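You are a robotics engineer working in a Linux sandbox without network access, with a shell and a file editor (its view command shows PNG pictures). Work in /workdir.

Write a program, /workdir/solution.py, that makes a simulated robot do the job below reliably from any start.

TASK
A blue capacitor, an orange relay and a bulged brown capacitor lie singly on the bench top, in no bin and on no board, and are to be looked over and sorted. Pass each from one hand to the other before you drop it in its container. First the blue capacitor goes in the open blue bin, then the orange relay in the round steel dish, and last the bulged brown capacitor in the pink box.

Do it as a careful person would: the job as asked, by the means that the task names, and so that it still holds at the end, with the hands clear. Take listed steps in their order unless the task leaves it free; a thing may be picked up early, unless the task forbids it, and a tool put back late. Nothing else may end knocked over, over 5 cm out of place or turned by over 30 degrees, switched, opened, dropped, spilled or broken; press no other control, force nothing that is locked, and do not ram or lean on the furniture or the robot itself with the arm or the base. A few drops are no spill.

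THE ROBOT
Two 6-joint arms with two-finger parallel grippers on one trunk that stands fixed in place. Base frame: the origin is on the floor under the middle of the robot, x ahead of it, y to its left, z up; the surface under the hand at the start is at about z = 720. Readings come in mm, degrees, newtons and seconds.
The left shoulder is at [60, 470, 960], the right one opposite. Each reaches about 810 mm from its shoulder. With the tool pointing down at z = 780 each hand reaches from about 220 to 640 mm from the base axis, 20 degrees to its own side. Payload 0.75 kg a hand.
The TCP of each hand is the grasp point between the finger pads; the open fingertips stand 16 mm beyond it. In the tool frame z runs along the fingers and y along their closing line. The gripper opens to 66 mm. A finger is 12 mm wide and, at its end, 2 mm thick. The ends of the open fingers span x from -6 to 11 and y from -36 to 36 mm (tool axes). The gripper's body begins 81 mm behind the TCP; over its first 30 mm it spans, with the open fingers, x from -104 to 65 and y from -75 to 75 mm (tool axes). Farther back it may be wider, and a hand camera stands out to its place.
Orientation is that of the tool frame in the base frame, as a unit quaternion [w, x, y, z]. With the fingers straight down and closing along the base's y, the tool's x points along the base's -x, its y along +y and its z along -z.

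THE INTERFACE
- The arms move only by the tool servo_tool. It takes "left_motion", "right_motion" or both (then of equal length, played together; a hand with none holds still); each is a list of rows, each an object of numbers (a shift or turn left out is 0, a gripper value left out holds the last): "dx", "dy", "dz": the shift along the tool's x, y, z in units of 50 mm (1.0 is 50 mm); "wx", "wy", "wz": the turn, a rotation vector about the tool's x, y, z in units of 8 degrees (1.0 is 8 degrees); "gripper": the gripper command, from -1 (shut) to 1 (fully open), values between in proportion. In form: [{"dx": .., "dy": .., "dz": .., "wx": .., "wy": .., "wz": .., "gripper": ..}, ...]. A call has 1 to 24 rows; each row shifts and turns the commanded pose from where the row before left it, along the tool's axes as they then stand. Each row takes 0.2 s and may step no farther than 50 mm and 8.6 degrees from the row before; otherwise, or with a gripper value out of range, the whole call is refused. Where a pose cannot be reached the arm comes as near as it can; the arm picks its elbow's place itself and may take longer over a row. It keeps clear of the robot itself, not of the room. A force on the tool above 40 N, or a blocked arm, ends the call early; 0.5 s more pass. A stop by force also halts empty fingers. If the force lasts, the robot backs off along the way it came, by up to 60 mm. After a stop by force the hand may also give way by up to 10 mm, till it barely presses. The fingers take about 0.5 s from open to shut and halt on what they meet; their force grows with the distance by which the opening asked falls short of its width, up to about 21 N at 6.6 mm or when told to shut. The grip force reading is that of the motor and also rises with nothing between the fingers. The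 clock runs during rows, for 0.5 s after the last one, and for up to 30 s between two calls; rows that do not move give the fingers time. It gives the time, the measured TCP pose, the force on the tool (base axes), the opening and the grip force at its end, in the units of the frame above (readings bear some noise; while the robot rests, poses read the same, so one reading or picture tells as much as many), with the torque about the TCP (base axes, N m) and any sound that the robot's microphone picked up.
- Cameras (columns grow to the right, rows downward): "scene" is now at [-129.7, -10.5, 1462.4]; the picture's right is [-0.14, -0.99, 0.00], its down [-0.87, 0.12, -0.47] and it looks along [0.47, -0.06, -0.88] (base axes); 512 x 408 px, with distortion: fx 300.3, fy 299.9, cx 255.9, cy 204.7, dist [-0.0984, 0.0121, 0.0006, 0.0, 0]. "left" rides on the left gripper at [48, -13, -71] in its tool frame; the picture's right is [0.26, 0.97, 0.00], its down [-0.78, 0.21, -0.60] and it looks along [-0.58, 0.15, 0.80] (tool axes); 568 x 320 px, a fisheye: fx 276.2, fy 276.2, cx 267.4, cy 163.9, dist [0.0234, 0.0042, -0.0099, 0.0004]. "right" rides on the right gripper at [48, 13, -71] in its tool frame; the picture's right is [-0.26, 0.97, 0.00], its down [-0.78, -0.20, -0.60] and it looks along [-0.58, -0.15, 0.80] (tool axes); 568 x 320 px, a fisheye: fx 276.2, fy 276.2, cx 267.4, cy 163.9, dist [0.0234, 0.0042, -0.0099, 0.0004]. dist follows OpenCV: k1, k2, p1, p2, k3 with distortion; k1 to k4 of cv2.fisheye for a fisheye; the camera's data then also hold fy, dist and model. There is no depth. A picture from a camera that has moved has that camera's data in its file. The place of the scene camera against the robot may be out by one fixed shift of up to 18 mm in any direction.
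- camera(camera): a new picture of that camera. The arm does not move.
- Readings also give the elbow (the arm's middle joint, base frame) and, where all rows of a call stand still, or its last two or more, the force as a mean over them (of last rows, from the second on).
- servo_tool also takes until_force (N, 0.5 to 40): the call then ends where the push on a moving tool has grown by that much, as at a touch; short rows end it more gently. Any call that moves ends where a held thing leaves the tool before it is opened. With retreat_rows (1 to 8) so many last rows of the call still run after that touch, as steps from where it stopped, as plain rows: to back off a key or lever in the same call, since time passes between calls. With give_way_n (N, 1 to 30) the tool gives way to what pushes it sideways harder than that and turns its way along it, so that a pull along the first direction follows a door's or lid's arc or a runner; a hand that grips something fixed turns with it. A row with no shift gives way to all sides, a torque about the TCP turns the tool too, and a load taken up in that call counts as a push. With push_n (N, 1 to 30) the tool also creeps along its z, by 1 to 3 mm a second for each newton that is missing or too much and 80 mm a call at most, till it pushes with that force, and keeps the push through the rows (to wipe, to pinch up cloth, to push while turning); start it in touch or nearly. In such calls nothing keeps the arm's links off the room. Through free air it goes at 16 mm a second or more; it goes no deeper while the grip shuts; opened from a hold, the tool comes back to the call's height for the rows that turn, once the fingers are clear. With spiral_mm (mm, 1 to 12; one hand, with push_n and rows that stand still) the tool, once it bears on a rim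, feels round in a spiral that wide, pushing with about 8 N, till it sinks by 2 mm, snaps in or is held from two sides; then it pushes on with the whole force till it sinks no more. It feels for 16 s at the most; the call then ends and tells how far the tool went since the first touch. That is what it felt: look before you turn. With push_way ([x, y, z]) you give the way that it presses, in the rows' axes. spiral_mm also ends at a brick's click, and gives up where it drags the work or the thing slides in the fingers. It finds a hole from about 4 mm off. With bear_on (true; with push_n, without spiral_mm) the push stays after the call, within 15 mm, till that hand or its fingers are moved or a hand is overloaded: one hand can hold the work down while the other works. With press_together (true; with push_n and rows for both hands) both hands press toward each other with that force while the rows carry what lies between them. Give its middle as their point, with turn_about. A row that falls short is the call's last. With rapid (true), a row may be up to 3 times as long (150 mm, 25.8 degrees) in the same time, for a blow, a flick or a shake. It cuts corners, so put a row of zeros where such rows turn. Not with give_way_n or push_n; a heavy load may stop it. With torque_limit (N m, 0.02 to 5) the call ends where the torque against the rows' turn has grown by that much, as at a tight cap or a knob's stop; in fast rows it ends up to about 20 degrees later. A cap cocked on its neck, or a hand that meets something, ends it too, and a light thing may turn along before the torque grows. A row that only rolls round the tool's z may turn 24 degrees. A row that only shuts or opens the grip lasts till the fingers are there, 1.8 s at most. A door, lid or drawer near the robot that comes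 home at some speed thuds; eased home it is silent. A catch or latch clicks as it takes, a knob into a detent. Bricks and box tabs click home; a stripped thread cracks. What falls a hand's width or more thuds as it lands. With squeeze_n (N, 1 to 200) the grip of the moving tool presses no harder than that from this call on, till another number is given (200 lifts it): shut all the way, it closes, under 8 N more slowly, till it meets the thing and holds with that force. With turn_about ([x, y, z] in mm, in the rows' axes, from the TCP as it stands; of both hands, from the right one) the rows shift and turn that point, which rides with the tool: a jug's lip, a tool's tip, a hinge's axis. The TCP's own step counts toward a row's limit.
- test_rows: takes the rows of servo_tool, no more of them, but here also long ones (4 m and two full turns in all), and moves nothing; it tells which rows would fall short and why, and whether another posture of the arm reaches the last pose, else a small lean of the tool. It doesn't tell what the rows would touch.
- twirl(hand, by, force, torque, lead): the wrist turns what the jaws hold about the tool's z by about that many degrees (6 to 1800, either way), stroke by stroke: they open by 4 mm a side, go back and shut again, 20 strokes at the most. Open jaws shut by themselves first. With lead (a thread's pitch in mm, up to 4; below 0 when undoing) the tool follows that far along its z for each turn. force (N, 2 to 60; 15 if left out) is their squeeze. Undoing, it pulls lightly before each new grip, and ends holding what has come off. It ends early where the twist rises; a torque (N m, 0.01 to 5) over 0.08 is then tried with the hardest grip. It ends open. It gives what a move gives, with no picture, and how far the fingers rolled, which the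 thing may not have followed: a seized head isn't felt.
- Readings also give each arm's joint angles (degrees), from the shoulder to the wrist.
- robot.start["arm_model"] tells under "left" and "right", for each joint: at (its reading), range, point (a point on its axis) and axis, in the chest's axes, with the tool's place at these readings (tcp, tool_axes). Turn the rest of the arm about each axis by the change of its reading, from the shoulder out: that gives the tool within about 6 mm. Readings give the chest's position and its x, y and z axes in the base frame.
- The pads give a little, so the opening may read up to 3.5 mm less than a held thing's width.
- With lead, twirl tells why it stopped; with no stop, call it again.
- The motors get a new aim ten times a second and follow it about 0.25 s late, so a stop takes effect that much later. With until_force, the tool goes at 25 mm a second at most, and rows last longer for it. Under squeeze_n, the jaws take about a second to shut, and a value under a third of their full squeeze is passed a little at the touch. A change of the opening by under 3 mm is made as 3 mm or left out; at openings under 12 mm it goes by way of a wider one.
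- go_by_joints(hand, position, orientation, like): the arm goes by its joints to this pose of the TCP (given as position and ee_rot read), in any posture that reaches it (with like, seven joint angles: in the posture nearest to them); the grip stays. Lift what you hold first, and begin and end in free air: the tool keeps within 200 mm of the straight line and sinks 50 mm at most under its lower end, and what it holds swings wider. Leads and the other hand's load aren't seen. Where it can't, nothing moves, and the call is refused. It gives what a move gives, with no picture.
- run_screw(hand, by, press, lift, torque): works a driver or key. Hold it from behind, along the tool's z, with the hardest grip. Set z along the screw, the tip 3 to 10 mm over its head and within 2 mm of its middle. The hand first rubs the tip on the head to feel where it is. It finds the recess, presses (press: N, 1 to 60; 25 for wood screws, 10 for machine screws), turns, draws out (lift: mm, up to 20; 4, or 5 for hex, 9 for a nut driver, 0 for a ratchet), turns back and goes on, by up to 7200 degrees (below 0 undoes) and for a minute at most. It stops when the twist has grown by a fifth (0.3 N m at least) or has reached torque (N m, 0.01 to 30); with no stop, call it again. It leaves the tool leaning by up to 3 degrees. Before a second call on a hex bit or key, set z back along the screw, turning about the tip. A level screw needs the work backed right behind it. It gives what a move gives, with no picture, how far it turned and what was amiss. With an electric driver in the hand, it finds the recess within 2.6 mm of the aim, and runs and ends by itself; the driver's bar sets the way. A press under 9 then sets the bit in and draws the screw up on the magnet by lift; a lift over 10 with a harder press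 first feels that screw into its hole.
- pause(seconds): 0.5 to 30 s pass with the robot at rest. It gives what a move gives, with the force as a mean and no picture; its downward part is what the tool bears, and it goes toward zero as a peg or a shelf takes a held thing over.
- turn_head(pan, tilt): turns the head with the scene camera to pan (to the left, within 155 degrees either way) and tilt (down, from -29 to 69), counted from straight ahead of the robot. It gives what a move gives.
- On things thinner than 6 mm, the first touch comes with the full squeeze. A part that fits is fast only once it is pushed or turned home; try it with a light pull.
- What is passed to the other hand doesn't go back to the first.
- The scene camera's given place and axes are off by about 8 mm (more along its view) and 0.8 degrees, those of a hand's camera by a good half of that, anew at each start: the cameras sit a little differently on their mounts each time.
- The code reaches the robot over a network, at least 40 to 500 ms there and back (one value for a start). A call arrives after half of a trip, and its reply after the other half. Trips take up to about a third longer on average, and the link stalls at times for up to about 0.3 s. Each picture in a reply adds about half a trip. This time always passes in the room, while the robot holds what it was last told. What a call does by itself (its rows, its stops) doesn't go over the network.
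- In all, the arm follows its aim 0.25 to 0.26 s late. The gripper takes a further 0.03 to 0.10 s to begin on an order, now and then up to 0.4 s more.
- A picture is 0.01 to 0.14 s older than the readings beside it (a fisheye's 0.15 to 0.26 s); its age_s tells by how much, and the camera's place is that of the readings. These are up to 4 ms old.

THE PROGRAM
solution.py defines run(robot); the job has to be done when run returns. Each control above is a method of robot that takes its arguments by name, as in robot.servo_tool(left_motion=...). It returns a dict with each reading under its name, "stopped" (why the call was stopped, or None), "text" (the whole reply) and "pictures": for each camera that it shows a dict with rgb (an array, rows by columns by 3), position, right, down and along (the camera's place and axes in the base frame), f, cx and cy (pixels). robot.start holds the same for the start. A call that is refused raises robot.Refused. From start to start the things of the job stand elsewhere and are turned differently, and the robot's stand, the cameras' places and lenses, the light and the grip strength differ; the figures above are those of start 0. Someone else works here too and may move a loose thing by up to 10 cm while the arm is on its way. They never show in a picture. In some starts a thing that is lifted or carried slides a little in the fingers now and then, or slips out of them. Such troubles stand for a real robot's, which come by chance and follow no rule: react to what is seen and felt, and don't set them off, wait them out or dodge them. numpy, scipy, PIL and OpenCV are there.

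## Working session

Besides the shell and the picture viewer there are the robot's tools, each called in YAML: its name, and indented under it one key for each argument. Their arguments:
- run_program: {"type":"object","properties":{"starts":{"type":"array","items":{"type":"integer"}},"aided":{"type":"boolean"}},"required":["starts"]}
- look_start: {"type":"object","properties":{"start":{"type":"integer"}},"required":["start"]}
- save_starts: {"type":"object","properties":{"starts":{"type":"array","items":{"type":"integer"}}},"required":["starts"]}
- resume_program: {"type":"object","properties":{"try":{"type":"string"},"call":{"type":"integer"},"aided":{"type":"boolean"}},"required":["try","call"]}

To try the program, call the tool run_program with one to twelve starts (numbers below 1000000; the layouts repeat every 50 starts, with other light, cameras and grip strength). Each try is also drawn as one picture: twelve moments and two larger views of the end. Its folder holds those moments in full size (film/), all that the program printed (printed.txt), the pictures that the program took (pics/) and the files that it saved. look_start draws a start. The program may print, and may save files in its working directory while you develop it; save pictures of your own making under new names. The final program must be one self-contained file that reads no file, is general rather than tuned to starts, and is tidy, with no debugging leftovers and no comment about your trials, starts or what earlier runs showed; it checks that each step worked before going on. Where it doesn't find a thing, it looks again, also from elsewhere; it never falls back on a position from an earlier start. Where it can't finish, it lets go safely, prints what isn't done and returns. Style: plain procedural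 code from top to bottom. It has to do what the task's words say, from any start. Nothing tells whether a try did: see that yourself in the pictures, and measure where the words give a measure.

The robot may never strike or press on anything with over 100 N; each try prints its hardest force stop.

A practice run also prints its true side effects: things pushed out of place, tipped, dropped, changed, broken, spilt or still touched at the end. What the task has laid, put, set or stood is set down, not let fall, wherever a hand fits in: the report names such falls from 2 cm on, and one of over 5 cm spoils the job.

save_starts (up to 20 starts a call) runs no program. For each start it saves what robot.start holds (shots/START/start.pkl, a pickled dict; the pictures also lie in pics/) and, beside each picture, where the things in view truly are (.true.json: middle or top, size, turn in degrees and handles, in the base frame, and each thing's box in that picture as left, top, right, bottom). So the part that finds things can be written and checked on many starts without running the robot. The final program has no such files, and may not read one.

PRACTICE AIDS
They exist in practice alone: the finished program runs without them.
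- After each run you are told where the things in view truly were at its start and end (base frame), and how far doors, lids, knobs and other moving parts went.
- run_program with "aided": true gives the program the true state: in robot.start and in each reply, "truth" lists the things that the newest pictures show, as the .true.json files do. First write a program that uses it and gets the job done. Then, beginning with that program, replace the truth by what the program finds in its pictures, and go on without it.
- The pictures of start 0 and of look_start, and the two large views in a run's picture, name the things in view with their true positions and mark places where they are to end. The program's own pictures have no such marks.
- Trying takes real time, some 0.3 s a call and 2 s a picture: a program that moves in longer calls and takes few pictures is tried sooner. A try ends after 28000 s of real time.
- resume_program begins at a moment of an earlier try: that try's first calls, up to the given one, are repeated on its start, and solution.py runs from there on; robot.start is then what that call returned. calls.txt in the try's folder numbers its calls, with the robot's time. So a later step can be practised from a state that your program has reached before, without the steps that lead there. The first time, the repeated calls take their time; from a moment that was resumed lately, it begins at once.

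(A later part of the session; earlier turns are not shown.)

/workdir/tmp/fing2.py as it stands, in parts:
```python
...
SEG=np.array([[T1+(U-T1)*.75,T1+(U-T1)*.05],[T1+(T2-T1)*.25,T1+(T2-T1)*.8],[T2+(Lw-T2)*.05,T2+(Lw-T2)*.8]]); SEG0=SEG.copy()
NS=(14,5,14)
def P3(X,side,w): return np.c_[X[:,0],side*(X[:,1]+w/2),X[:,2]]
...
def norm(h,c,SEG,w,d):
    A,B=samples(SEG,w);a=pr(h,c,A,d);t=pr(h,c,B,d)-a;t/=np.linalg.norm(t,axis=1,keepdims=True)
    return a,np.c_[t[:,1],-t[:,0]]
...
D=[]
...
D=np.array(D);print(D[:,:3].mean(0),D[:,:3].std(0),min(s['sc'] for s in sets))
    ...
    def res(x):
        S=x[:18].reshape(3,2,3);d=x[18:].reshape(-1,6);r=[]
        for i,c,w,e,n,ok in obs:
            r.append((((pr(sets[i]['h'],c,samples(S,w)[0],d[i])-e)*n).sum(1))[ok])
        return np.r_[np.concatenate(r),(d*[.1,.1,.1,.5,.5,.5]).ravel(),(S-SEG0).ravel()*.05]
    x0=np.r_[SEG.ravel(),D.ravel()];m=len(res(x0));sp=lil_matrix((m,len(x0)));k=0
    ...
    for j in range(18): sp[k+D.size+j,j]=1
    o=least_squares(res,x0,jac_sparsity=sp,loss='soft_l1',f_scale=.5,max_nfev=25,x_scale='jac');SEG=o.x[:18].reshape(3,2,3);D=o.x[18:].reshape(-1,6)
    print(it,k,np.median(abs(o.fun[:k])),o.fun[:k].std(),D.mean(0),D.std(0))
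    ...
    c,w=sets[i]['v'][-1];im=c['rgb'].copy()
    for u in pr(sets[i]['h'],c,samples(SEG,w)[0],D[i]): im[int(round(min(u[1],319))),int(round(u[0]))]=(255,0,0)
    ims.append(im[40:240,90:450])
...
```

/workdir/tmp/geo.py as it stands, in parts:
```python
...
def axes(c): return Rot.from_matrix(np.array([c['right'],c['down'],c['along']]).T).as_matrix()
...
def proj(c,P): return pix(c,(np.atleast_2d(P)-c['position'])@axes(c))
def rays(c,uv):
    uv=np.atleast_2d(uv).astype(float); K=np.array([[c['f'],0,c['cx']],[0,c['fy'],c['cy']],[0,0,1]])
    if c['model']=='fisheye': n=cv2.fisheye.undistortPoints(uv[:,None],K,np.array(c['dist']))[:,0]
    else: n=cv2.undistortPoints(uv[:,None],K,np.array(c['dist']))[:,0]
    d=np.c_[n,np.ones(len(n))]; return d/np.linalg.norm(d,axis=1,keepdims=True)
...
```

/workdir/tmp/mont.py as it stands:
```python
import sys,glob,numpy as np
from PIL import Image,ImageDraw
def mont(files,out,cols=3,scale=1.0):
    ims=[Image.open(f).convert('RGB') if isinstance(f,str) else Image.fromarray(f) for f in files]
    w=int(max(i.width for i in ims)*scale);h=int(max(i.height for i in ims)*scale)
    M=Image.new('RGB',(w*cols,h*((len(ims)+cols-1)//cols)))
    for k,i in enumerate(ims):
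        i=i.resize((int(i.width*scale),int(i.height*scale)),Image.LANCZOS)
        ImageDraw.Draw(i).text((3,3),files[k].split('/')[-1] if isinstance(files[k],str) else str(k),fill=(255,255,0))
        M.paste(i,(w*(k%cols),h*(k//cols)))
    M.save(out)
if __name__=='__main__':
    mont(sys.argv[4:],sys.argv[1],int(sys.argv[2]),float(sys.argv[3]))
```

View /workdir/tmp/a.png

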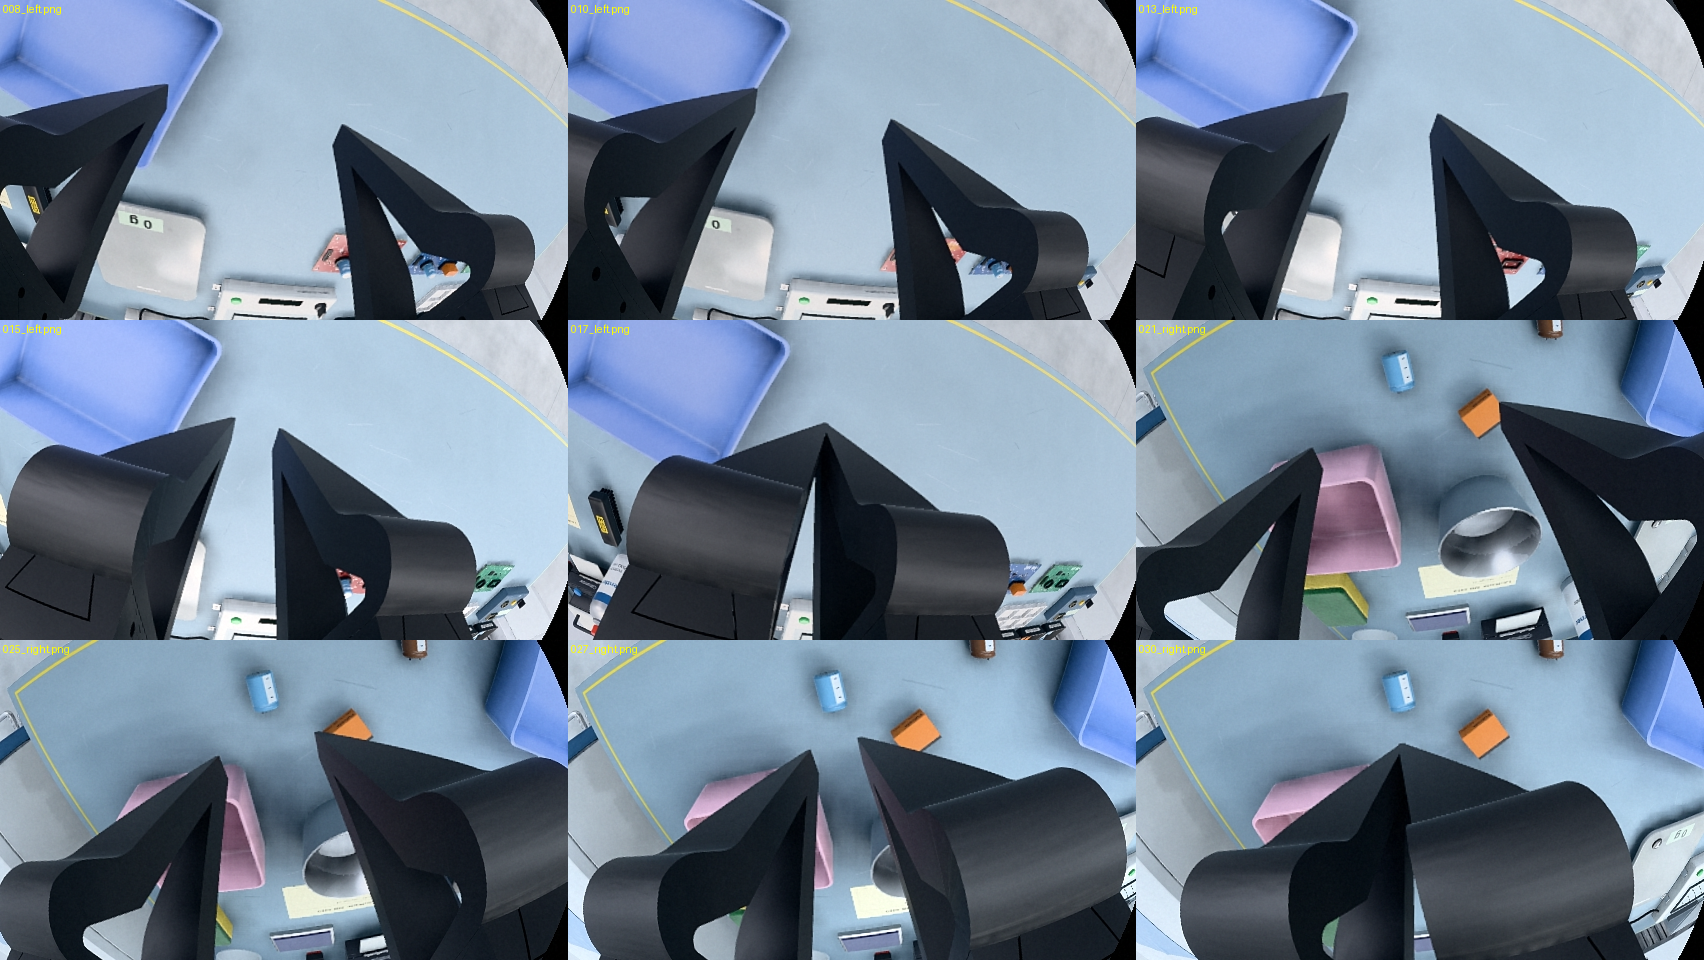

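```bash
cd /workdir; python3 - <<'E'
s=open('tmp/fing2.py').read()
s=s.replace("(S-SEG0).ravel()*.05]","((S-SEG0)*W).ravel(),d.mean(0)*30]")
s=s.replace("NS=(14,5,14)","SEG[:,:,0]+=4;SEG0=SEG.copy();NS=(14,5,14);W=np.full((3,2,3),.1);W[0,:,2]=W[2,:,2]=30;W[1,:,1]=2;W[1,:,0]=1")
s=s.replace("    o=least_squares(","    sp[k+D.size+18:,18:]=0\n    for j in range(6): sp[k+D.size+18+j,18+j::6]=1\n    o=least_squares(")
s=s.replace("im[int(round(min(u[1],319))),int(round(u[0]))]","im[int(round(min(u[1],319))),int(round(min(u[0],567)))]")
s=s.replace(",d.mean(0)*30]","]").replace("    sp[k+D.size+18:,18:]=0\n    for j in range(6): sp[k+D.size+18+j,18+j::6]=1\n","")
s=s.replace("[.1,.1,.1,.5,.5,.5]","[.12,.12,.12,1,1,1]")
open('tmp/fing2.py','w').write(s)
E
time python3 tmp/fing2.py
```

```text
[-1.65  0.73  0.  ] [4.22 2.86 4.82] 0.5449558
0 3873 0.23326650750204703 1.313628813200702 [-1.16  0.6   1.46 -0.09  0.02 -0.03] [4.41 2.74 4.64 0.38 0.24 0.6 ]
1 3821 0.1591337243474671 1.1488488631912999 [-0.71  0.69  4.53 -0.06  0.01  0.02] [4.4  2.69 4.58 0.37 0.29 0.47]
2 4233 0.10792648795266291 0.3280749318023217 [-0.28  0.7  -0.18 -0.07 -0.    0.03] [4.21 2.77 4.51 0.29 0.26 0.27]
3 4318 0.1105952655771203 0.20911930495364164 [-0.25  0.65  0.31 -0.08  0.    0.01] [4.17 2.78 4.52 0.25 0.23 0.27]
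4 4333 0.07278924517259351 0.21590521405735186 [-0.13  0.63  0.25 -0.1   0.    0.  ] [4.16 2.78 4.51 0.25 0.24 0.27]
[[ 13.35  10.96  -6.22   8.81   2.02  15.56]
 [  6.03  -0.07  15.33   1.55  -0.15  15.16]
 [ -1.72   0.11  12.44 -14.93   3.75 -24.22]]
[[ 1.15  5.46 -5.06 -0.43 -0.02  0.22]
 [-2.93 -2.47  1.89 -0.03  0.02  0.08]] [[ 1.33  5.28 -4.97 -0.5  -0.17  0.18]
 [-2.91 -2.47  1.85 -0.04  0.02  0.06]]
real	0m56.180s
user	0m56.095s
sys	0m0.232s
```

```bash
cd /workdir; cat > tmp/col.py <<'E'
import sys; sys.path.insert(0,'tmp')
from geo import *
SEG,D=pickle.load(open('tmp/seg.pkl','rb'));print(D.min(0),D.max(0))
N=['blue capacitor','orange relay','bulged brown capacitor','blue parts bin','steel dish','pink antistatic box']
st={};tiles=[]
for i in range(30):
    s=pickle.load(open(f'shots/{i}/start.pkl','rb'));c=s['pictures']['scene'];im=c['rgb'].astype(float)
    T={t['name']:t for t in json.load(open(f'shots/{i}/pics/000_scene.true.json'))['things']}
    l,t,r,b=T[N[1]]['box'];mat=np.median(im[t-12:b+12,l-20:r+20].reshape(-1,3),0)
    st.setdefault('mat',[]).append(np.r_[np.log(mat[[0,2]]/mat[1]),mat[1]])
    L=np.log((im+6)/(mat+6));a=L[...,0]-L[...,1];bb=L[...,2]-L[...,1]
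    for n in N:
        l,t,r,b=T[n]['box'];A,B,V=a[t:b+1,l:r+1].ravel(),bb[t:b+1,l:r+1].ravel(),L[t:b+1,l:r+1,1].ravel()
        k=np.argsort(-np.hypot(A,B))[:len(A)//3]
        st.setdefault(n,[]).append([np.median(A[k]),np.median(B[k]),np.median(V[k])])
        u=np.array([[(l+r)/2,(t+b)/2]]);d=axes(c)@rays(c,u)[0];P=c['position']+d*(T[n]['centre'][2]-c['position'][2])/d[2]
        if n==N[1]: st.setdefault('err',[]).append(P-T[n]['centre'])
    st.setdefault('f',[]).append([c['f'],c['dist'][0],c['rgb'].shape[1]])
    if i<12:
        xs,ys=np.meshgrid(np.arange(380,-400,-2.),np.arange(640,180,-2.));P=np.stack([ys,xs,0*xs+729],-1)
        uv=proj(c,P.reshape(-1,3)).reshape(*xs.shape,2).astype(np.float32);tiles.append(cv2.remap(c['rgb'],uv[...,0],uv[...,1],cv2.INTER_CUBIC))
for k,v in st.items(): print(k,np.min(v,0),np.median(v,0),np.max(v,0))
from mont import mont
mont(tiles,'tmp/a.png',4)
E
python3 tmp/col.py
```

```text
[-9.42 -5.06 -7.34 -0.74 -0.52 -0.68] [13.28  6.83 10.09  0.38  0.54  1.03]
mat [-0.27  0.04 89.  ] [ -0.18   0.11 136.25] [ -0.09   0.19 161.  ]
blue capacitor [-0.25  0.07 -0.38] [-0.21  0.09 -0.11] [-0.13  0.11  0.02]
orange relay [ 0.59 -1.06 -0.15] [ 0.64 -0.88 -0.09] [ 0.68 -0.76 -0.04]
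err [-33.62 -28.71  -0.  ] [-4.38 -2.26  0.  ] [26.17 27.25  0.  ]
bulged brown capacitor [ 0.14 -0.15 -0.58] [ 0.18 -0.1  -0.14] [ 0.21 -0.06  0.15]
blue parts bin [-0.29  0.28 -0.26] [-0.15  0.3  -0.04] [-0.11  0.33  0.09]
steel dish [-0.03 -0.09 -0.47] [ 0.12 -0.07  0.  ] [ 0.14 -0.02  0.21]
pink antistatic box [ 0.43  0.03 -0.46] [ 0.44  0.04 -0.18] [ 0.54  0.08 -0.08]
f [240.3  -0.1 512. ] [269.   -0.1 512. ] [305.5  -0.1 512. ]
```

View /workdir/tmp/a.png

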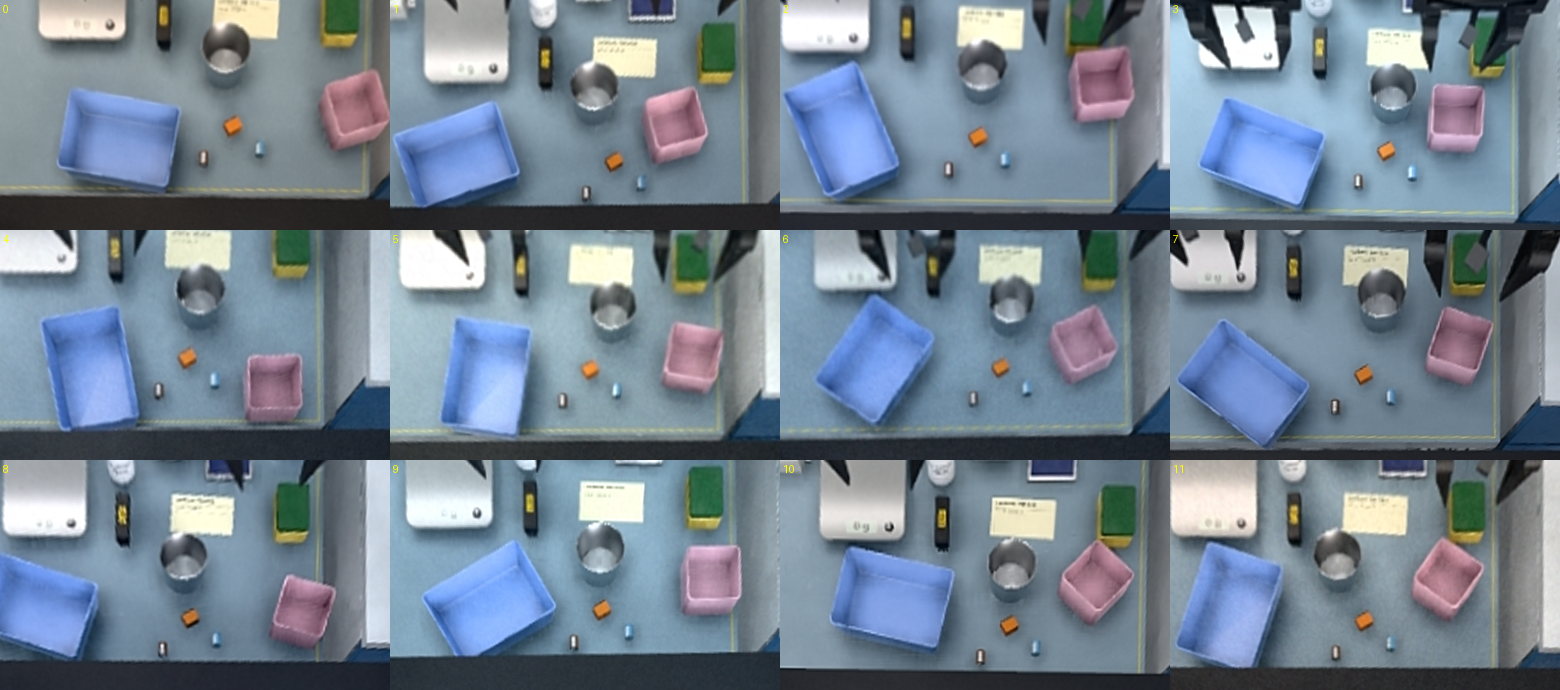

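```bash
cd /workdir; mkdir -p src; cat > src/a_base.py <<'E'
import cv2
import numpy as np
from scipy.ndimage import map_coordinates
from scipy.optimize import least_squares
from scipy.spatial.transform import Rotation

# All lengths are in mm, in the base frame unless a comment says otherwise.
HANDS = ("left", "right")
SIDE = {"left": 1.0, "right": -1.0}
BENCH_Z = 720.0
TIP_Z = 15.5        # the fingertips along the tool's z
PAD_X = 2.5         # the middle of the pads along the tool's x
WIDE = 66.0
UP = np.array([0.0, 0.0, 1.0])

# Half the dead band that friction gives each joint, and its usual sag (degrees).
JOINT_PLAY = np.radians([0.12, 0.95, 0.45, 0.10, 0.25, 0.15])
JOINT_SAG = np.radians([0.0, 1.3, 0.4, 0.0, 0.0, 0.0])
JOINTS = [0, 1, 3, 4, 5, 6]

# The outline of a finger near its tip (tool frame, y counted from the pad's face).
FINGER_EDGES = np.array([[[13.35, 10.96, -6.22], [8.81, 2.02, 15.56]],
                         [[6.03, -0.07, 15.33], [1.55, -0.15, 15.16]],
                         [[-1.72, 0.11, 12.44], [-14.93, 3.75, -24.22]]])

state = {}


# ---------------------------------------------------------------- geometry

def unit(v):
    v = np.asarray(v, float)
    return v / np.linalg.norm(v, axis=-1, keepdims=True)


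def turn(rotvec):
    return Rotation.from_rotvec(rotvec).as_matrix()


def turn_between(start, end):
    return Rotation.from_matrix(end @ start.T).as_rotvec()


def heading(angle):
    return np.array([np.cos(angle), np.sin(angle), 0.0])


def tool_axes(along, closing):
    """The tool frame with its fingers along one direction, closing as near as can be along the other."""
    z = unit(along)
    y = unit(closing - z * (z @ closing))
    return np.column_stack([np.cross(y, z), y, z])


# ---------------------------------------------------------------- the arms

def tool_pose(hand):
    reading = state["reading"]
    w, x, y, z = reading[hand + "_ee_rot"]
    return np.array(reading[hand + "_position"], float), Rotation.from_quat([x, y, z, w]).as_matrix()


def joint_angles(hand):
    return np.radians(state["reading"][hand + "_joint angles"])[JOINTS]


def opening(hand):
    return state["reading"][hand + "_opening"]


def forward(hand, angles):
    """The tool's place, axes and Jacobian at these joint angles."""
    model = state["model"][hand]
    axes, shift, lines = np.eye(3), np.array(state["chest"], float), []
    for joint, angle in zip(JOINTS, angles):
        axis, point = unit(model["axis"][joint]), np.array(model["point"][joint], float)
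        lines.append((axes @ axis, axes @ point + shift))
        own = turn(axis * (angle - np.radians(model["at"][joint])))
        shift = shift + axes @ (point - own @ point)
        axes = axes @ own
    place = axes @ model["tcp"] + shift
    jacobian = np.array([np.r_[np.cross(axis, place - point), axis] for axis, point in lines]).T
    return place, axes @ Rotation.from_matrix(np.array(model["tool_axes"]).T).as_matrix(), jacobian


def inverse(hand, place, axes, angles):
    """Joint angles near the given ones for a tool pose, and how far they fall short of it."""
    limits = np.radians(state["model"][hand]["range"])[JOINTS]
    weight = np.array([1, 1, 1, 200, 200, 200.0])
    for _ in range(60):
        now, now_axes, jacobian = forward(hand, angles)
        error = np.r_[place - now, turn_between(now_axes, axes)] * weight
        if np.linalg.norm(error) < 0.02:
            break
        scaled = jacobian * weight[:, None]
        step = np.linalg.solve(scaled.T @ scaled + 25 * np.eye(6), scaled.T @ error)
        angles = np.clip(angles + step * min(1, 0.25 / np.abs(step).max()), limits[:, 0], limits[:, 1])
    return angles, np.linalg.norm(error)


def joint_lag(hand):
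    """How far each joint rests from its command."""
    place, axes = tool_pose(hand)
    aim, aim_axes = state["aim"][hand]
    jacobian = forward(hand, joint_angles(hand))[2]
    return np.linalg.solve(jacobian, np.r_[place - aim, turn_between(aim_axes, axes)])


def servo(hand, rows, **options):
    state["reading"] = state["robot"].servo_tool(**{hand + "_motion": rows}, **options)
    return state["reading"]["stopped"]


def rows_between(start, start_axes, end, end_axes, stride):
    spin = Rotation.from_matrix(start_axes.T @ end_axes).as_rotvec()
    count = int(max(1, np.ceil(np.linalg.norm(end - start) / stride), np.ceil(np.degrees(np.linalg.norm(spin)) / 8)))
    rows = []
    for k in range(count):
        shift = (start_axes @ turn(spin * k / count)).T @ (end - start) / count / 50
        values = np.r_[shift, np.degrees(spin) / count / 8]
        rows.append(dict(zip(("dx", "dy", "dz", "wx", "wy", "wz"), map(float, values))))
    return rows


def move(hand, place, axes, stride=30.0, **options):
    """One straight move, aimed beyond the goal by what sag and friction will hold each joint back."""
    now, now_axes = tool_pose(hand)
    angles = joint_angles(hand)
    spin = turn_between(now_axes, axes)
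    length = max(np.linalg.norm(place - now), 200 * np.linalg.norm(spin), 1e-6)
    before = goal = inverse(hand, now, now_axes, angles)[0]
    for share in np.linspace(0, 1, int(np.ceil(length / 40)) + 1)[1:]:
        before = goal
        goal = inverse(hand, now + share * (place - now), turn(share * spin) @ now_axes, before)[0]
    way = np.sign(goal - before) * (np.abs(goal - before) > np.radians(0.08))
    lag = np.where(way != 0, state["sag"][hand] - way * JOINT_PLAY, joint_lag(hand))
    offset = forward(hand, goal)[2] @ lag
    aim = place - offset[:3], turn(-offset[3:]) @ axes
    rows = rows_between(*state["aim"][hand], *aim, stride)
    for first in range(0, len(rows), 24):
        if servo(hand, rows[first:first + 24], **options):
            state["aim"][hand] = tool_pose(hand)
            return False
    state["aim"][hand] = aim
    sag = np.where(way != 0, joint_lag(hand) + way * JOINT_PLAY, state["sag"][hand])
    state["sag"][hand] = np.clip(sag, JOINT_SAG - np.radians(1.8), JOINT_SAG + np.radians(1.8))
    return True


def settle(hand, place, axes, within=1.2, stride=30.0):
    """Moves until the readings put the tool at the goal."""
    for _ in range(5):
        if not move(hand, place, axes, stride):
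            return False
        if np.linalg.norm(tool_pose(hand)[0] - place) < within:
            break
    return True


def posture(hand, place, axes):
    """Elbow-up joint angles for a pose, with the forearm unrolled, and how far they fall short."""
    shoulder = np.array(state["model"][hand]["point"][1], float) + state["chest"]
    wrist = place - 200 * axes[:, 2] - shoulder
    waist = -SIDE[hand] * np.arctan2(wrist[1], wrist[0])
    pitch = np.radians(60 if axes[2, 2] < -0.6 else -50)
    seed = np.array([waist, np.radians(25), np.radians(90), 0.0, pitch, 0.0])
    _, seed_axes, jacobian = forward(hand, seed)
    seed[5] = np.arctan2(np.cross(seed_axes[:, 1], axes[:, 1]) @ jacobian[3:, 5], seed_axes[:, 1] @ axes[:, 1])
    return inverse(hand, place, axes, seed)


def swing(hand, place, axes):
    """Goes by the joints through free air, which also fixes where the command stands."""
    angles = posture(hand, place, axes)[0]
    offset = forward(hand, angles)[2] @ JOINT_SAG
    aim = place - offset[:3], turn(-offset[3:]) @ axes
    x, y, z, w = map(float, Rotation.from_matrix(aim[1]).as_quat())
    like = np.degrees(np.insert(angles, 2, 0.0))
    state["reading"] = state["robot"].go_by_joints(
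        hand=hand, position=aim[0].tolist(), orientation=[w, x, y, z], like=like.tolist())
    state["aim"][hand] = aim
    state["sag"][hand] = JOINT_SAG.copy()
    return not state["reading"]["stopped"]


def grip(hand, width):
    servo(hand, [{"gripper": float(np.clip(2 * width / WIDE - 1, -1, 1))}])


# ---------------------------------------------------------------- the cameras

def picture_axes(picture):
    return Rotation.from_matrix(np.array([picture["right"], picture["down"], picture["along"]]).T).as_matrix()


def project(view, points):
    """Pixels of points in a view."""
    local = (np.asarray(points, float) - view["eye"]) @ view["axes"]
    x, y, z = np.moveaxis(local, -1, 0)
    k = view["dist"]
    if view["model"] == "fisheye":
        radius = np.hypot(x, y) + 1e-9
        angle = np.minimum(np.arctan2(radius, z), 1.4)
        scale = angle * np.polyval([k[3], k[2], k[1], k[0], 1], angle ** 2) / radius
        u, v = x * scale, y * scale
    else:
        x, y = x / np.maximum(z, 1), y / np.maximum(z, 1)
        square = x * x + y * y
        scale = np.polyval([k[4], k[1], k[0], 1], square)
        u = x * scale + 2 * k[2] * x * y + k[3] * (square + 2 * x * x)
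        v = y * scale + k[2] * (square + 2 * y * y) + 2 * k[3] * x * y
    return np.stack([view["cx"] + view["f"] * u, view["cy"] + view["fy"] * v], -1)


def sight_lines(view, pixels):
    matrix = np.array([[view["f"], 0, view["cx"]], [0, view["fy"], view["cy"]], [0, 0, 1.0]])
    undistort = cv2.fisheye.undistortPoints if view["model"] == "fisheye" else cv2.undistortPoints
    flat = undistort(np.asarray(pixels, float).reshape(-1, 1, 2), matrix, np.array(view["dist"], float))[:, 0]
    return unit(np.c_[flat, np.ones(len(flat))]) @ view["axes"].T


def sample(image, pixels):
    return map_coordinates(image, [pixels[..., 1], pixels[..., 0]], order=1, mode="nearest")


def in_picture(view, pixels, margin=2):
    rows, columns = view["rgb"].shape[:2]
    return ((pixels >= margin) & (pixels <= [columns - 1 - margin, rows - 1 - margin])).all(-1)


def make_view(camera, picture):
    """A picture with its camera's place, for a hand camera as measured against the fingers."""
    view = dict(picture, camera=camera, eye=np.array(picture["position"], float), axes=picture_axes(picture))
    if camera in HANDS:
        given, given_axes = state["given mount"][camera]
        mount, mount_axes = state["mount"][camera]
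        axes = view["axes"] @ given_axes.T
        place = view["eye"] - axes @ given
        view.update(tool=(place, axes), opening=opening(camera), eye=place + axes @ mount, axes=axes @ mount_axes)
    return view


def look(camera):
    return make_view(camera, state["robot"].camera(camera=camera)["pictures"][camera])


def finger_outline(width, slide=0.0):
    """Points along the outline of both fingers in the tool frame, slid along it by a share of each edge."""
    points = []
    for side in (-1, 1):
        for (start, end), count in zip(FINGER_EDGES, (14, 5, 14)):
            edge = np.linspace(start, end, count) - side * slide * (end - start)
            points.append((edge + [0, width / 2, 0]) * [1, side, 1])
    return np.vstack(points)


def measure_mount(hand, picture):
    """Fits the dark fingers' outline to find where the camera truly sits on the hand; gives the share that fits."""
    given, given_axes = state["given mount"][hand]
    points, ahead = finger_outline(opening(hand)), finger_outline(opening(hand), 0.01)

    def pixels(change, which=points):
        return project(dict(picture, eye=given + change[:3], axes=turn(np.radians(change[3:])) @ given_axes), which)

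    along = unit(pixels(np.zeros(6), ahead) - pixels(np.zeros(6)))
    outward = np.c_[along[:, 1], -along[:, 0]]
    light = cv2.GaussianBlur(picture["rgb"].max(2).astype(np.float32), (0, 0), 0.7)
    shifts = np.stack(np.meshgrid(*[np.arange(-16.0, 16.1)] * 3), -1).reshape(-1, 3)
    tried = pixels(np.zeros(6), points - shifts[:, None])
    level = np.log(light + 25)
    contrast = np.clip(sample(level, tried + 3 * outward) - sample(level, tried - 3 * outward), -1, 0.8)
    change = np.r_[shifts[contrast.mean(1).argmax()], 0, 0, 0]
    for reach in (5, 3, 2):
        steps = np.arange(-reach, reach + 0.01, 0.25)
        line = pixels(change)[:, None] + steps[:, None] * outward[:, None]
        rise = sample(light, line + 0.75 * outward[:, None]) - sample(light, line - 0.75 * outward[:, None])
        best = rise.argmax(1)
        edge = line[np.arange(len(best)), best]
        found = (rise.max(1) > 12) & (best > 0) & (best < len(steps) - 1)
        change = least_squares(
            lambda c: np.r_[((pixels(c) - edge) * outward).sum(1)[found], c * [0.05, 0.05, 0.05, 1, 1, 1]],
            change, loss="soft_l1", f_scale=0.5).x
    state["mount"][hand] = given + change[:3], turn(np.radians(change[3:])) @ given_axes
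    return np.mean(found & (np.abs(((pixels(change) - edge) * outward).sum(1)) < 1))


def begin(robot):
    start = robot.start
    state.clear()
    state.update(robot=robot, reading=start, model=start["arm_model"], chest=np.array(start["chest position"], float))
    for key in ("aim", "sag", "given mount", "mount"):
        state[key] = {}
    for hand in HANDS:
        place, axes = state["aim"][hand] = tool_pose(hand)
        picture = start["pictures"][hand]
        state["sag"][hand] = JOINT_SAG.copy()
        state["given mount"][hand] = axes.T @ (picture["position"] - place), axes.T @ picture_axes(picture)
        state["mount"][hand] = state["given mount"][hand]

E
cat > src/b_fit.py <<'E'

# ---------------------------------------------------------------- outlines of things

def prism(low, high, coloured=None):
    """A solid between two like rings of corners: its edges, the two faces at each, and the faces' planes."""
    count = len(low)
    centre = (low.mean(0) + high.mean(0)) / 2
    following = np.roll(np.arange(count), -1)
    middles = np.vstack([(low + high + low[following] + high[following]) / 4, low.mean(0), high.mean(0)])
    sides = np.cross(low[following] - low, high - low)
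    end = np.cross(low[1] - low[0], low[2] - low[1])
    normals = unit(np.vstack([sides, end, end]))
    normals *= np.sign(((middles - centre) * normals).sum(1))[:, None]
    edges, faces = [], []
    for k, n in enumerate(following):
        edges += [(low[k], low[n]), (high[k], high[n]), (low[n], high[n])]
        faces += [(k, count), (k, count + 1), (k, n)]
    ends = (True, True) if coloured is None else coloured
    return dict(edges=np.array(edges), faces=np.array(faces), middles=middles, normals=normals,
                corners=np.vstack([low, high]), coloured=np.r_[np.ones(count, bool), ends])


def along_x(ring, start, end, coloured):
    return prism(np.c_[np.full(len(ring), start), ring], np.c_[np.full(len(ring), end), ring], coloured)


def circle(radius, count=32):
    angles = np.arange(count) * 2 * np.pi / count
    return radius * np.c_[np.cos(angles), np.sin(angles)]


def rectangle(length, width):
    return np.array([[-1, -1], [1, -1], [1, 1], [-1, 1]]) * [length / 2, width / 2]


def outline(shape, view, place, axes, spacing):
    """Points round what a view shows of a solid's coloured faces (its own frame), and the way out in the picture."""
    eye = axes.T @ (view["eye"] - place)
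    shown = (((eye - shape["middles"]) * shape["normals"]).sum(1) > 0) & shape["coloured"]
    points, tangents, inner = [], [], []
    for (start, end), (one, other) in zip(shape["edges"], shape["faces"]):
        if shown[one] != shown[other]:
            count = max(1, round(np.linalg.norm(end - start) / spacing))
            for share in (np.arange(count) + 0.5) / count:
                points.append(start + share * (end - start))
                tangents.append(unit(end - start))
                inner.append(shape["middles"][one if shown[one] else other])
    points = np.array(points).reshape(-1, 3)
    inward = np.array(inner).reshape(-1, 3) - points
    tangents = np.array(tangents).reshape(-1, 3)
    pixels, ahead, inside = (project(view, p @ axes.T + place) for p in (points, points + 0.1 * tangents, points + 0.01 * inward))
    along = unit(ahead - pixels)
    outward = np.c_[along[:, 1], -along[:, 0]]
    outward *= np.where(((inside - pixels) * outward).sum(1) > 0, -1, 1)[:, None]
    return points, outward


def fit_outline(shape, view, strength, place, axes, doubt, reaches=(8, 5, 3, 2), spacing=1.5):
    """Moves a solid onto the edges where its colour ends; doubt is how far it may be off (mm, then degrees)."""
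    change = np.zeros(6)

    def posed(c):
        return place + c[:3], turn(np.radians(c[3:])) @ axes

    def pixels(c, points):
        p, a = posed(c)
        return project(view, points @ a.T + p)

    share = 0.0
    for reach in reaches:
        points, outward = outline(shape, view, *posed(change), spacing)
        steps = np.arange(-reach, reach + 0.01, 0.25)
        way = outward[:, None]
        line = pixels(change, points)[:, None] + steps[:, None] * way
        fall = sample(strength, line - way) - sample(strength, line + way)
        fall -= 0.5 * sample(strength, line + 3 * way)
        best = fall.argmax(1)
        edge = line[np.arange(len(best)), best]
        found = (fall.max(1) > 0.12) & (best > 0) & (best < len(steps) - 1) & in_picture(view, edge)
        if found.sum() < 8:
            return place, axes, 0.0
        change = least_squares(
            lambda c: np.r_[((pixels(c, points) - edge) * outward).sum(1)[found], 2 * c / doubt],
            change, loss="cauchy", f_scale=0.35 * reach, x_scale=np.array(doubt, float)).x
        share = np.mean(found & (np.abs(((pixels(change, points) - edge) * outward).sum(1)) < 1.5))
    return *posed(change), share

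E
cat > src/dbg.py <<'E'

import pickle, time
np.set_printoptions(precision=1, suppress=True, linewidth=170)
LOG = []
def tap(robot):
    class Tap:
        start = robot.start
        Refused = robot.Refused
        def __getattr__(self, name):
            f = getattr(robot, name)
            def g(**k):
                r = f(**k)
                LOG.append(dict(call=name, args=k, reply=r, reading=state.get('reading'), tag=state.get('tag'), mount=dict(state.get('mount', {}))))
                return r
            return g
    LOG.append(dict(call='start', reply=robot.start))
    return Tap()
def save():
    pickle.dump(LOG, open('log.pkl', 'wb'))
def truth(name):
    for e in LOG[::-1]:
        for t in e['reply'].get('truth', []):
            if t['name'] == name: return t
E
cat > tmp/t4.py <<'E'
import sys,pickle; 
exec(open('src/a_base.py').read()); np.set_printoptions(precision=1,suppress=True,linewidth=170)
class R: pass
import time
for i in range(0,30,3):
    R.start=pickle.load(open(f'shots/{i}/start.pkl','rb')); begin(R); t=time.time()
    print(i,[(round(measure_mount(h,R.start['pictures'][h]),2),state['mount'][h][0]) for h in HANDS],time.time()-t)
for al,be in((75,0),(70,0),(65,0),(90,10),(75,15)):
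  for h in HANDS:
    a,b=np.radians([al,be]);z=np.array([np.cos(a)*np.cos(b),-SIDE[h]*np.sin(a)*np.cos(b),-np.sin(b)]);n=unit([np.sin(b),0,np.cos(a)*np.cos(b)])
    for nm,cl in(('A',-np.cross(n,z)*-1),('B',n),('B',-n)):
        A=tool_axes(z,cl);q,e=posture(h,np.array([340,0,880.]),A);print(al,be,h,nm,'x',A[:,0],np.degrees(q),round(e,1))
E
python3 tmp/t4.py
```

```text
0 [(np.float64(0.97), array([ 38.4, -16. , -64.7])), (np.float64(0.95), array([ 44.5,  13.4, -67.2]))] 1.2487144470214844
3 [(np.float64(1.0), array([ 49.2,  -7.5, -75.6])), (np.float64(1.0), array([ 45. ,  10.4, -68.7]))] 0.8262062072753906
6 [(np.float64(1.0), array([ 46.2, -11.5, -69.3])), (np.float64(0.97), array([ 45.9,  11.8, -72.1]))] 0.8611152172088623
9 [(np.float64(0.94), array([ 51.7, -11.3, -70.9])), (np.float64(0.94), array([ 48.6,  14.6, -72.3]))] 0.7680470943450928
12 [(np.float64(0.98), array([ 46.1, -15.8, -75.5])), (np.float64(0.95), array([ 49.8,  11.3, -71.1]))] 0.7558834552764893
15 [(np.float64(0.97), array([ 38.8, -12.2, -60.5])), (np.float64(0.92), array([ 47.1,  13.1, -74.8]))] 0.8957810401916504
18 [(np.float64(0.95), array([ 48.4, -13.8, -71.8])), (np.float64(0.98), array([ 41.3,  15. , -63.4]))] 0.7362222671508789
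21 [(np.float64(0.97), array([ 45.2, -12.6, -68.3])), (np.float64(0.95), array([ 51.9,  15.7, -66.7]))] 0.7084252834320068
24 [(np.float64(1.0), array([ 47.7, -13.4, -73.2])), (np.float64(1.0), array([ 51.4,  11.5, -77.7]))] 1.0313410758972168
27 [(np.float64(0.85), array([ 42.5, -11. , -62.9])), (np.float64(0.97), array([ 49.7,  13.3, -72.2]))] 0.7990460395812988
75 0 left A x [-0.  0. -1.] [ 50.5  39.4 116.5 -26.5 -68.1  10.5] 0.0
75 0 left B x [ 1.   0.3 -0. ] [ 50.5  39.5 116.5 -26.4 -68.2 -79.6] 0.0
75 0 left B x [-1.  -0.3  0. ] [ 50.5  39.5 116.4 -26.6 -68.2 100.5] 0.0
75 0 right A x [-0.  0. -1.] [ 50.5  39.4 116.5 -26.5 -68.2  10.5] 0.0
75 0 right B x [-1.   0.3  0. ] [ 50.5  39.5 116.5 -26.6 -68.2 100.5] 0.0
75 0 right B x [ 1.  -0.3  0. ] [ 50.5  39.5 116.5 -26.5 -68.2 -79.6] 0.0
70 0 left A x [ 0.  0. -1.] [ 53.1  39.  117.9 -18.3 -67.8   7. ] 0.0
70 0 left B x [ 0.9  0.3 -0. ] [ 53.1  39.  117.9 -18.2 -67.9 -83. ] 0.0
70 0 left B x [-0.9 -0.3  0. ] [ 53.1  39.  117.9 -18.3 -67.9  97.1] 0.0
70 0 right A x [-0.  0. -1.] [ 53.1  39.  117.9 -18.3 -67.9   7. ] 0.0
70 0 right B x [-0.9  0.3  0. ] [ 53.1  39.  117.9 -18.3 -67.9  97.1] 0.0
70 0 right B x [ 0.9 -0.3  0. ] [ 53.1  39.  117.9 -18.2 -67.9 -83. ] 0.0
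65 0 left A x [-0.  0. -1.] [ 55.9  38.7 118.8  -9.8 -67.7   3.7] 0.0
65 0 left B x [ 0.9  0.4 -0. ] [ 55.9  38.7 118.8  -9.8 -67.8 -86.3] 0.0
65 0 left B x [-0.9 -0.4  0. ] [ 55.9  38.7 118.8  -9.9 -67.7  93.7] 0.0
65 0 right A x [-0.  0. -1.] [ 55.9  38.7 118.8  -9.8 -67.7   3.7] 0.0
65 0 right B x [-0.9  0.4  0. ] [ 55.9  38.7 118.8  -9.9 -67.8  93.7] 0.0
65 0 right B x [ 0.9 -0.4  0. ] [ 55.9  38.7 118.8  -9.8 -67.8 -86.3] 0.0
90 10 left A x [-1.  0. -0.] [ 44.3  36.6 110.1 -55.8 -58.5 117.5] 0.0
90 10 left B x [ 0.   0.2 -1. ] [ 44.3  36.6 110.1 -55.8 -58.4  27.4] 0.0
90 10 left B x [-0.  -0.2  1. ] [  44.3   36.6  110.1  -55.7  -58.5 -152.6] 0.0
90 10 right A x [-1.  0. -0.] [ 44.3  36.6 110.1 -55.8 -58.5 117.4] 0.0
90 10 right B x [-0.   0.2  1. ] [  44.3   36.6  110.1  -55.7  -58.5 -152.6] 0.0
90 10 right B x [ 0.  -0.2 -1. ] [ 44.3  36.6 110.1 -55.8 -58.4  27.4] 0.0
75 15 left A x [-0.7  0.  -0.7] [ 50.9  31.1 116.8 -32.9 -46.5  61.3] 0.0
75 15 left B x [ 0.6  0.4 -0.7] [ 51.   31.1 116.8 -32.8 -46.5 -28.7] 0.0
75 15 left B x [-0.6 -0.4  0.7] [ 50.9  31.2 116.8 -32.9 -46.6 151.3] 0.0
75 15 right A x [-0.7 -0.  -0.7] [ 50.9  31.1 116.8 -32.9 -46.6  61.3] 0.0
75 15 right B x [-0.6  0.4  0.7] [ 50.9  31.2 116.8 -32.9 -46.6 151.3] 0.0
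75 15 right B x [ 0.6 -0.4 -0.7] [ 50.9  31.1 116.8 -32.8 -46.5 -28.8] 0.0
```

```bash
cd /workdir; cat > src/x1.py <<'E'

SH = {'blue capacitor': along_x(circle(9), -12.3, 12.3, (False, False)), 'bulged brown capacitor': along_x(circle(9), -12.3, 12.3, (False, False)),
      'orange relay': along_x(rectangle(29, 15), -9.7, 9.7, (True, True))}
def strength(view, name):
    N = cv2.GaussianBlur(view['rgb'].astype(np.float32), (0, 0), .7) / state['mat'][view['camera']]
    R, G, B = N[..., 0], N[..., 1], N[..., 2]
    return np.clip({'b': (G - R) / .3, 'o': (R - B) / 1.2, 'u': (R - G) / .35}[name[1] if name[1] == 'u' else name[0]], 0, 1)
def pick(h, name, cross=False):
    t = truth(name); P = np.array(t['centre'], float); yaw = np.radians(t['yaw'] + 90)
    yaw = (yaw + np.pi / 2) % np.pi - np.pi / 2
    OA = np.column_stack([heading(yaw), heading(yaw + np.pi / 2), UP])
    A = tool_axes(-UP, heading(yaw + np.pi / 2 - SIDE[h] * cross * np.pi / 2))
    swing(h, P + [0, 0, 110], A)
    for hgt in (60, 30):
        settle(h, P + [0, 0, hgt] - A @ [PAD_X, 0, TIP_Z], A)
        v = look(h); state['mat'][h] = np.median(v['rgb'][10:80, 150:380].reshape(-1, 3), 0)
        P, OA, sh = fit_outline(SH[name], v, strength(v, name), P, OA, np.array([8, 8, 8, .1, 3, 10.]), (20, 12, 6, 3, 2))
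        print(name, h, 'fit', P, 'true', truth(name)['centre'], sh, np.degrees(turn_between(np.eye(3), OA)))
    w = {'o': 29}.get(name[0], 18) if not cross else 28
    grip(h, w + 18)
    G = P - A @ [PAD_X, 0, TIP_Z - 5.5]
    settle(h, G, A); print('at', tool_pose(h)[0] - G, state['reading'][h + '_wrist_force']); look(h)
    grip(h, 0); print('grip', opening(h), state['reading'][h + '_grip_force']); look(h)
    move(h, G + [0, 0, 70], A); look(h); print('lifted', opening(h), truth(name), tool_pose(h)[0])
def hand_axes(h, al, giver, outside=True):
    a = np.radians(al); z = np.array([np.cos(a), -SIDE[h] * np.sin(a), 0])
    return tool_axes(z, np.cross(UP, z) if giver else UP * SIDE[h] * (1 if outside else -1))
def run(robot):
    robot = tap(robot); begin(robot); state['mat'] = {}
    try:
        for h in HANDS: print(measure_mount(h, robot.start['pictures'][h]), state['mount'][h][0])
        for name, g, t in (('blue capacitor', 'right', 'left'), ('orange relay', 'right', 'left'), ('bulged brown capacitor', 'left', 'right')):
            state['tag'] = name
            C = np.array([340, 0, 880.]); A = hand_axes(g, 75, True); B = hand_axes(t, 75, False)
            swing(t, C - 130 * B[:, 2], B); grip(t, 66)
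            pick(g, name)
            swing(g, C - A @ [PAD_X, 0, 10], A); settle(g, C - A @ [PAD_X, 0, 10], A); look(g); print('held', opening(g), truth(name))
            P = C; OA = A
            for d in (70, 35, 15):
                settle(t, P - B @ [PAD_X, 0, TIP_Z + d], B); v = look(t)
                if t not in state['mat']: state['mat'][t] = state['mat'][g]
                P, OA, sh = fit_outline(SH[name], v, strength(v, name), P, OA, np.array([10, 10, 10, 5, 5, 5.]), (30, 20, 12, 6, 3, 2) if d == 70 else (8, 5, 3, 2))
                print('  seen', P, sh, np.degrees(turn_between(A, OA)))
            grip(t, 48); settle(t, P - B @ [PAD_X, 0, TIP_Z - 6], B); look(t); look(g); look('scene')
            grip(t, 0); print('both', opening(g), opening(t), state['reading'][t + '_wrist_force'], tool_pose(g)[0], tool_pose(t)[0]); look(t)
            grip(g, 50); print('released', opening(t)); look(t)
            move(g, tool_pose(g)[0] - 90 * A[:, 2], A); look(t); print('apart', opening(t), truth(name))
            swing(g, np.array([330, SIDE[g] * 250, 920.]), tool_axes(-UP, heading(np.pi / 2)))
            box = truth({'bl': 'blue parts bin', 'or': 'steel dish', 'bu': 'pink antistatic box'}[name[:2]]); Q = np.array(box['centre'], float)
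            D = tool_axes(-UP, heading(np.pi / 2 - SIDE[t] * .8))
            swing(t, np.r_[Q[:2], 900], D); look(t); settle(t, np.r_[Q[:2], 830], D); look(t); print('over', opening(t), truth(name), tool_pose(t)[0])
            settle(t, np.r_[Q[:2], 755], D); look(t); grip(t, opening(t) + 10); move(t, np.r_[Q[:2], 880], D); grip(t, 66); look(t); print('placed', truth(name))
    finally:
        save()
E
cat src/a_base.py src/b_fit.py src/dbg.py src/x1.py > solution.py
```

```text
(no output)
```

run_program:
  starts: [3]
  aided: true

```text
start 3: the program crashed; ended at 20 s after 19 calls; force stops 1, the hardest at 66 N; side effects: capacitor is still touched; pink box is still touched; picture: runs/005_start3/film.png
truly, at the start (base frame, mm): blue capacitor middle [326.0, -110.0, 729.0], turned -90.0 degrees; blue parts bin middle [341.0, 186.0, 745.0], turned -110.0 degrees; orange relay middle [370.0, -56.0, 727.0], turned -60.0 degrees; steel dish middle [471.0, -65.0, 745.0], turned -6.0 degrees; bulged brown capacitor middle [306.0, 0.0, 729.0], turned -90.0 degrees; pink antistatic box middle [424.0, -191.0, 745.0], turned 178.0 degrees; parts scale tare button middle [554.0, 185.0, 739.0], slid to -0.0 (shut 0.0, open 2.0); board brush middle [560.0, 80.0, 736.0], turned 0.0 degrees; flux remover spray button middle [670.0, 85.0, 862.0], slid to -0.0 (shut 0.0, open 3.0); job card middle [590.0, -80.0, 720.0], turned -93.0 degrees; sponge middle [580.0, -260.0, 736.0]; flux remover can middle [670.0, 85.0, 785.0], turned -90.0 degrees; parts scale middle [640.0, 240.0, 729.0], turned -90.0 degrees
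truly, at the end (base frame, mm): blue capacitor middle [342.0, -118.0, 732.0], turned -91.0 degrees; blue parts bin middle [341.0, 186.0, 745.0], turned -110.0 degrees; orange relay middle [370.0, -56.0, 727.0], turned -60.0 degrees; steel dish middle [471.0, -65.0, 745.0], turned -6.0 degrees; bulged brown capacitor middle [306.0, 0.0, 729.0], turned -90.0 degrees; pink antistatic box middle [424.0, -191.0, 745.0], turned 178.0 degrees; job card middle [590.0, -80.0, 720.0], turned -93.0 degrees; sponge middle [580.0, -260.0, 736.0]; board brush middle [560.0, 80.0, 736.0], turned 0.0 degrees; parts scale tare button middle [554.0, 185.0, 739.0], slid to -0.0 (shut 0.0, open 2.0); blue ink pad middle [690.0, -135.0, 726.0], turned -90.0 degrees; flux remover spray button middle [670.0, 85.0, 862.0], slid to -0.0 (shut 0.0, open 3.0); flux remover can middle [670.0, 85.0, 785.0], turned -90.0 degrees; parts scale middle [640.0, 240.0, 729.0], turned -90.0 degrees; print button middle [750.0, -43.0, 784.0], slid to -0.0 (shut 0.0, open 3.0); label printer switch middle [750.0, 13.0, 789.0], turned to 0.0 degrees (shut 0.0, open 60.0)
truly, parts that move: parts scale tare button slides from 0 (shut) to 2 (open) mm: -0 at the start, -0 to -0 on the way, -0 at the end; flux remover spray button slides from 0 (shut) to 3 (open) mm: -0 at the start, -0 to -0 on the way, -0 at the end; print button slides from 0 (shut) to 3 (open) mm: -0 at the start, -0 to -0 on the way, -0 at the end; label printer switch turns from 0 (shut) to 60 (open) degrees: 0 at the start, 0 to 0 on the way, 0 at the end
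1.0 [ 49.2  -7.5 -75.6]
1.0 [ 45.   10.4 -68.7]
blue capacitor right fit [ 323.8 -116.9  729.1] true [326.0, -110.0, 729.0] 0.8870967741935484 [-0.  -0.2 -1.8]
blue capacitor right fit [ 351.4 -129.   648.9] true [326.0, -110.0, 729.0] 0.6612903225806451 [  0.2 -16.1  -0.1]
at [-15.8   9.7  77.4] [0.0, -1.0, 9.8]
grip 16.3 32.9
lifted 16.3 {'name': 'blue capacitor', 'centre': [342.0, -118.0, 732.0], 'size': [18.0, 18.0, 28.0], 'yaw': -91.0, 'tilt': 91, 'foot_top_z': [721.0, 743.0]} [ 358.  -123.   739.1]
Traceback (most recent call last):
  File "solution.py", line 446, in run
    swing(g, C - A @ [PAD_X, 0, 10], A); settle(g, C - A @ [PAD_X, 0, 10], A); look(g); print('held', opening(g), truth(name))
    ~~~~~^^^^^^^^^^^^^^^^^^^^^^^^^^^^^^
  File "solution.py", line 179, in swing
    state["reading"] = state["robot"].go_by_joints(
                       ~~~~~~~~~~~~~~~~~~~~~~~~~~~^
  File "solution.py", line 398, in g
    r = f(**k)
Refused: it found no way there; nothing moved
```

```bash
cd /workdir; cat > tmp/t5.py <<'E'
import sys,pickle; sys.path.insert(0,'tmp')
from mont import mont
exec(open('src/a_base.py').read()+open('src/b_fit.py').read()+open('src/x1.py').read())
L=pickle.load(open('runs/005_start3/log.pkl','rb'))
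ims=[]
for e in L:
    if e['call']=='camera':
        c=e['reply']['pictures']['right'];c['camera']='right';state['mat']={'right':np.median(c['rgb'][10:80,150:380].reshape(-1,3),0)}
        print(state['mat'])
        ims+= [c['rgb'][:200,130:430],np.uint8(np.dstack([strength(c,'blue')]*3)*255)[:200,130:430]]
mont(ims[:8],'tmp/a.png',4,1.3)
E
python3 tmp/t5.py
```

```text
{'right': array([133., 162., 184.])}
{'right': array([150., 181., 205.])}
{'right': array([123., 150., 171.])}
{'right': array([114., 140., 161.])}
{'right': array([114., 141., 163.])}
```

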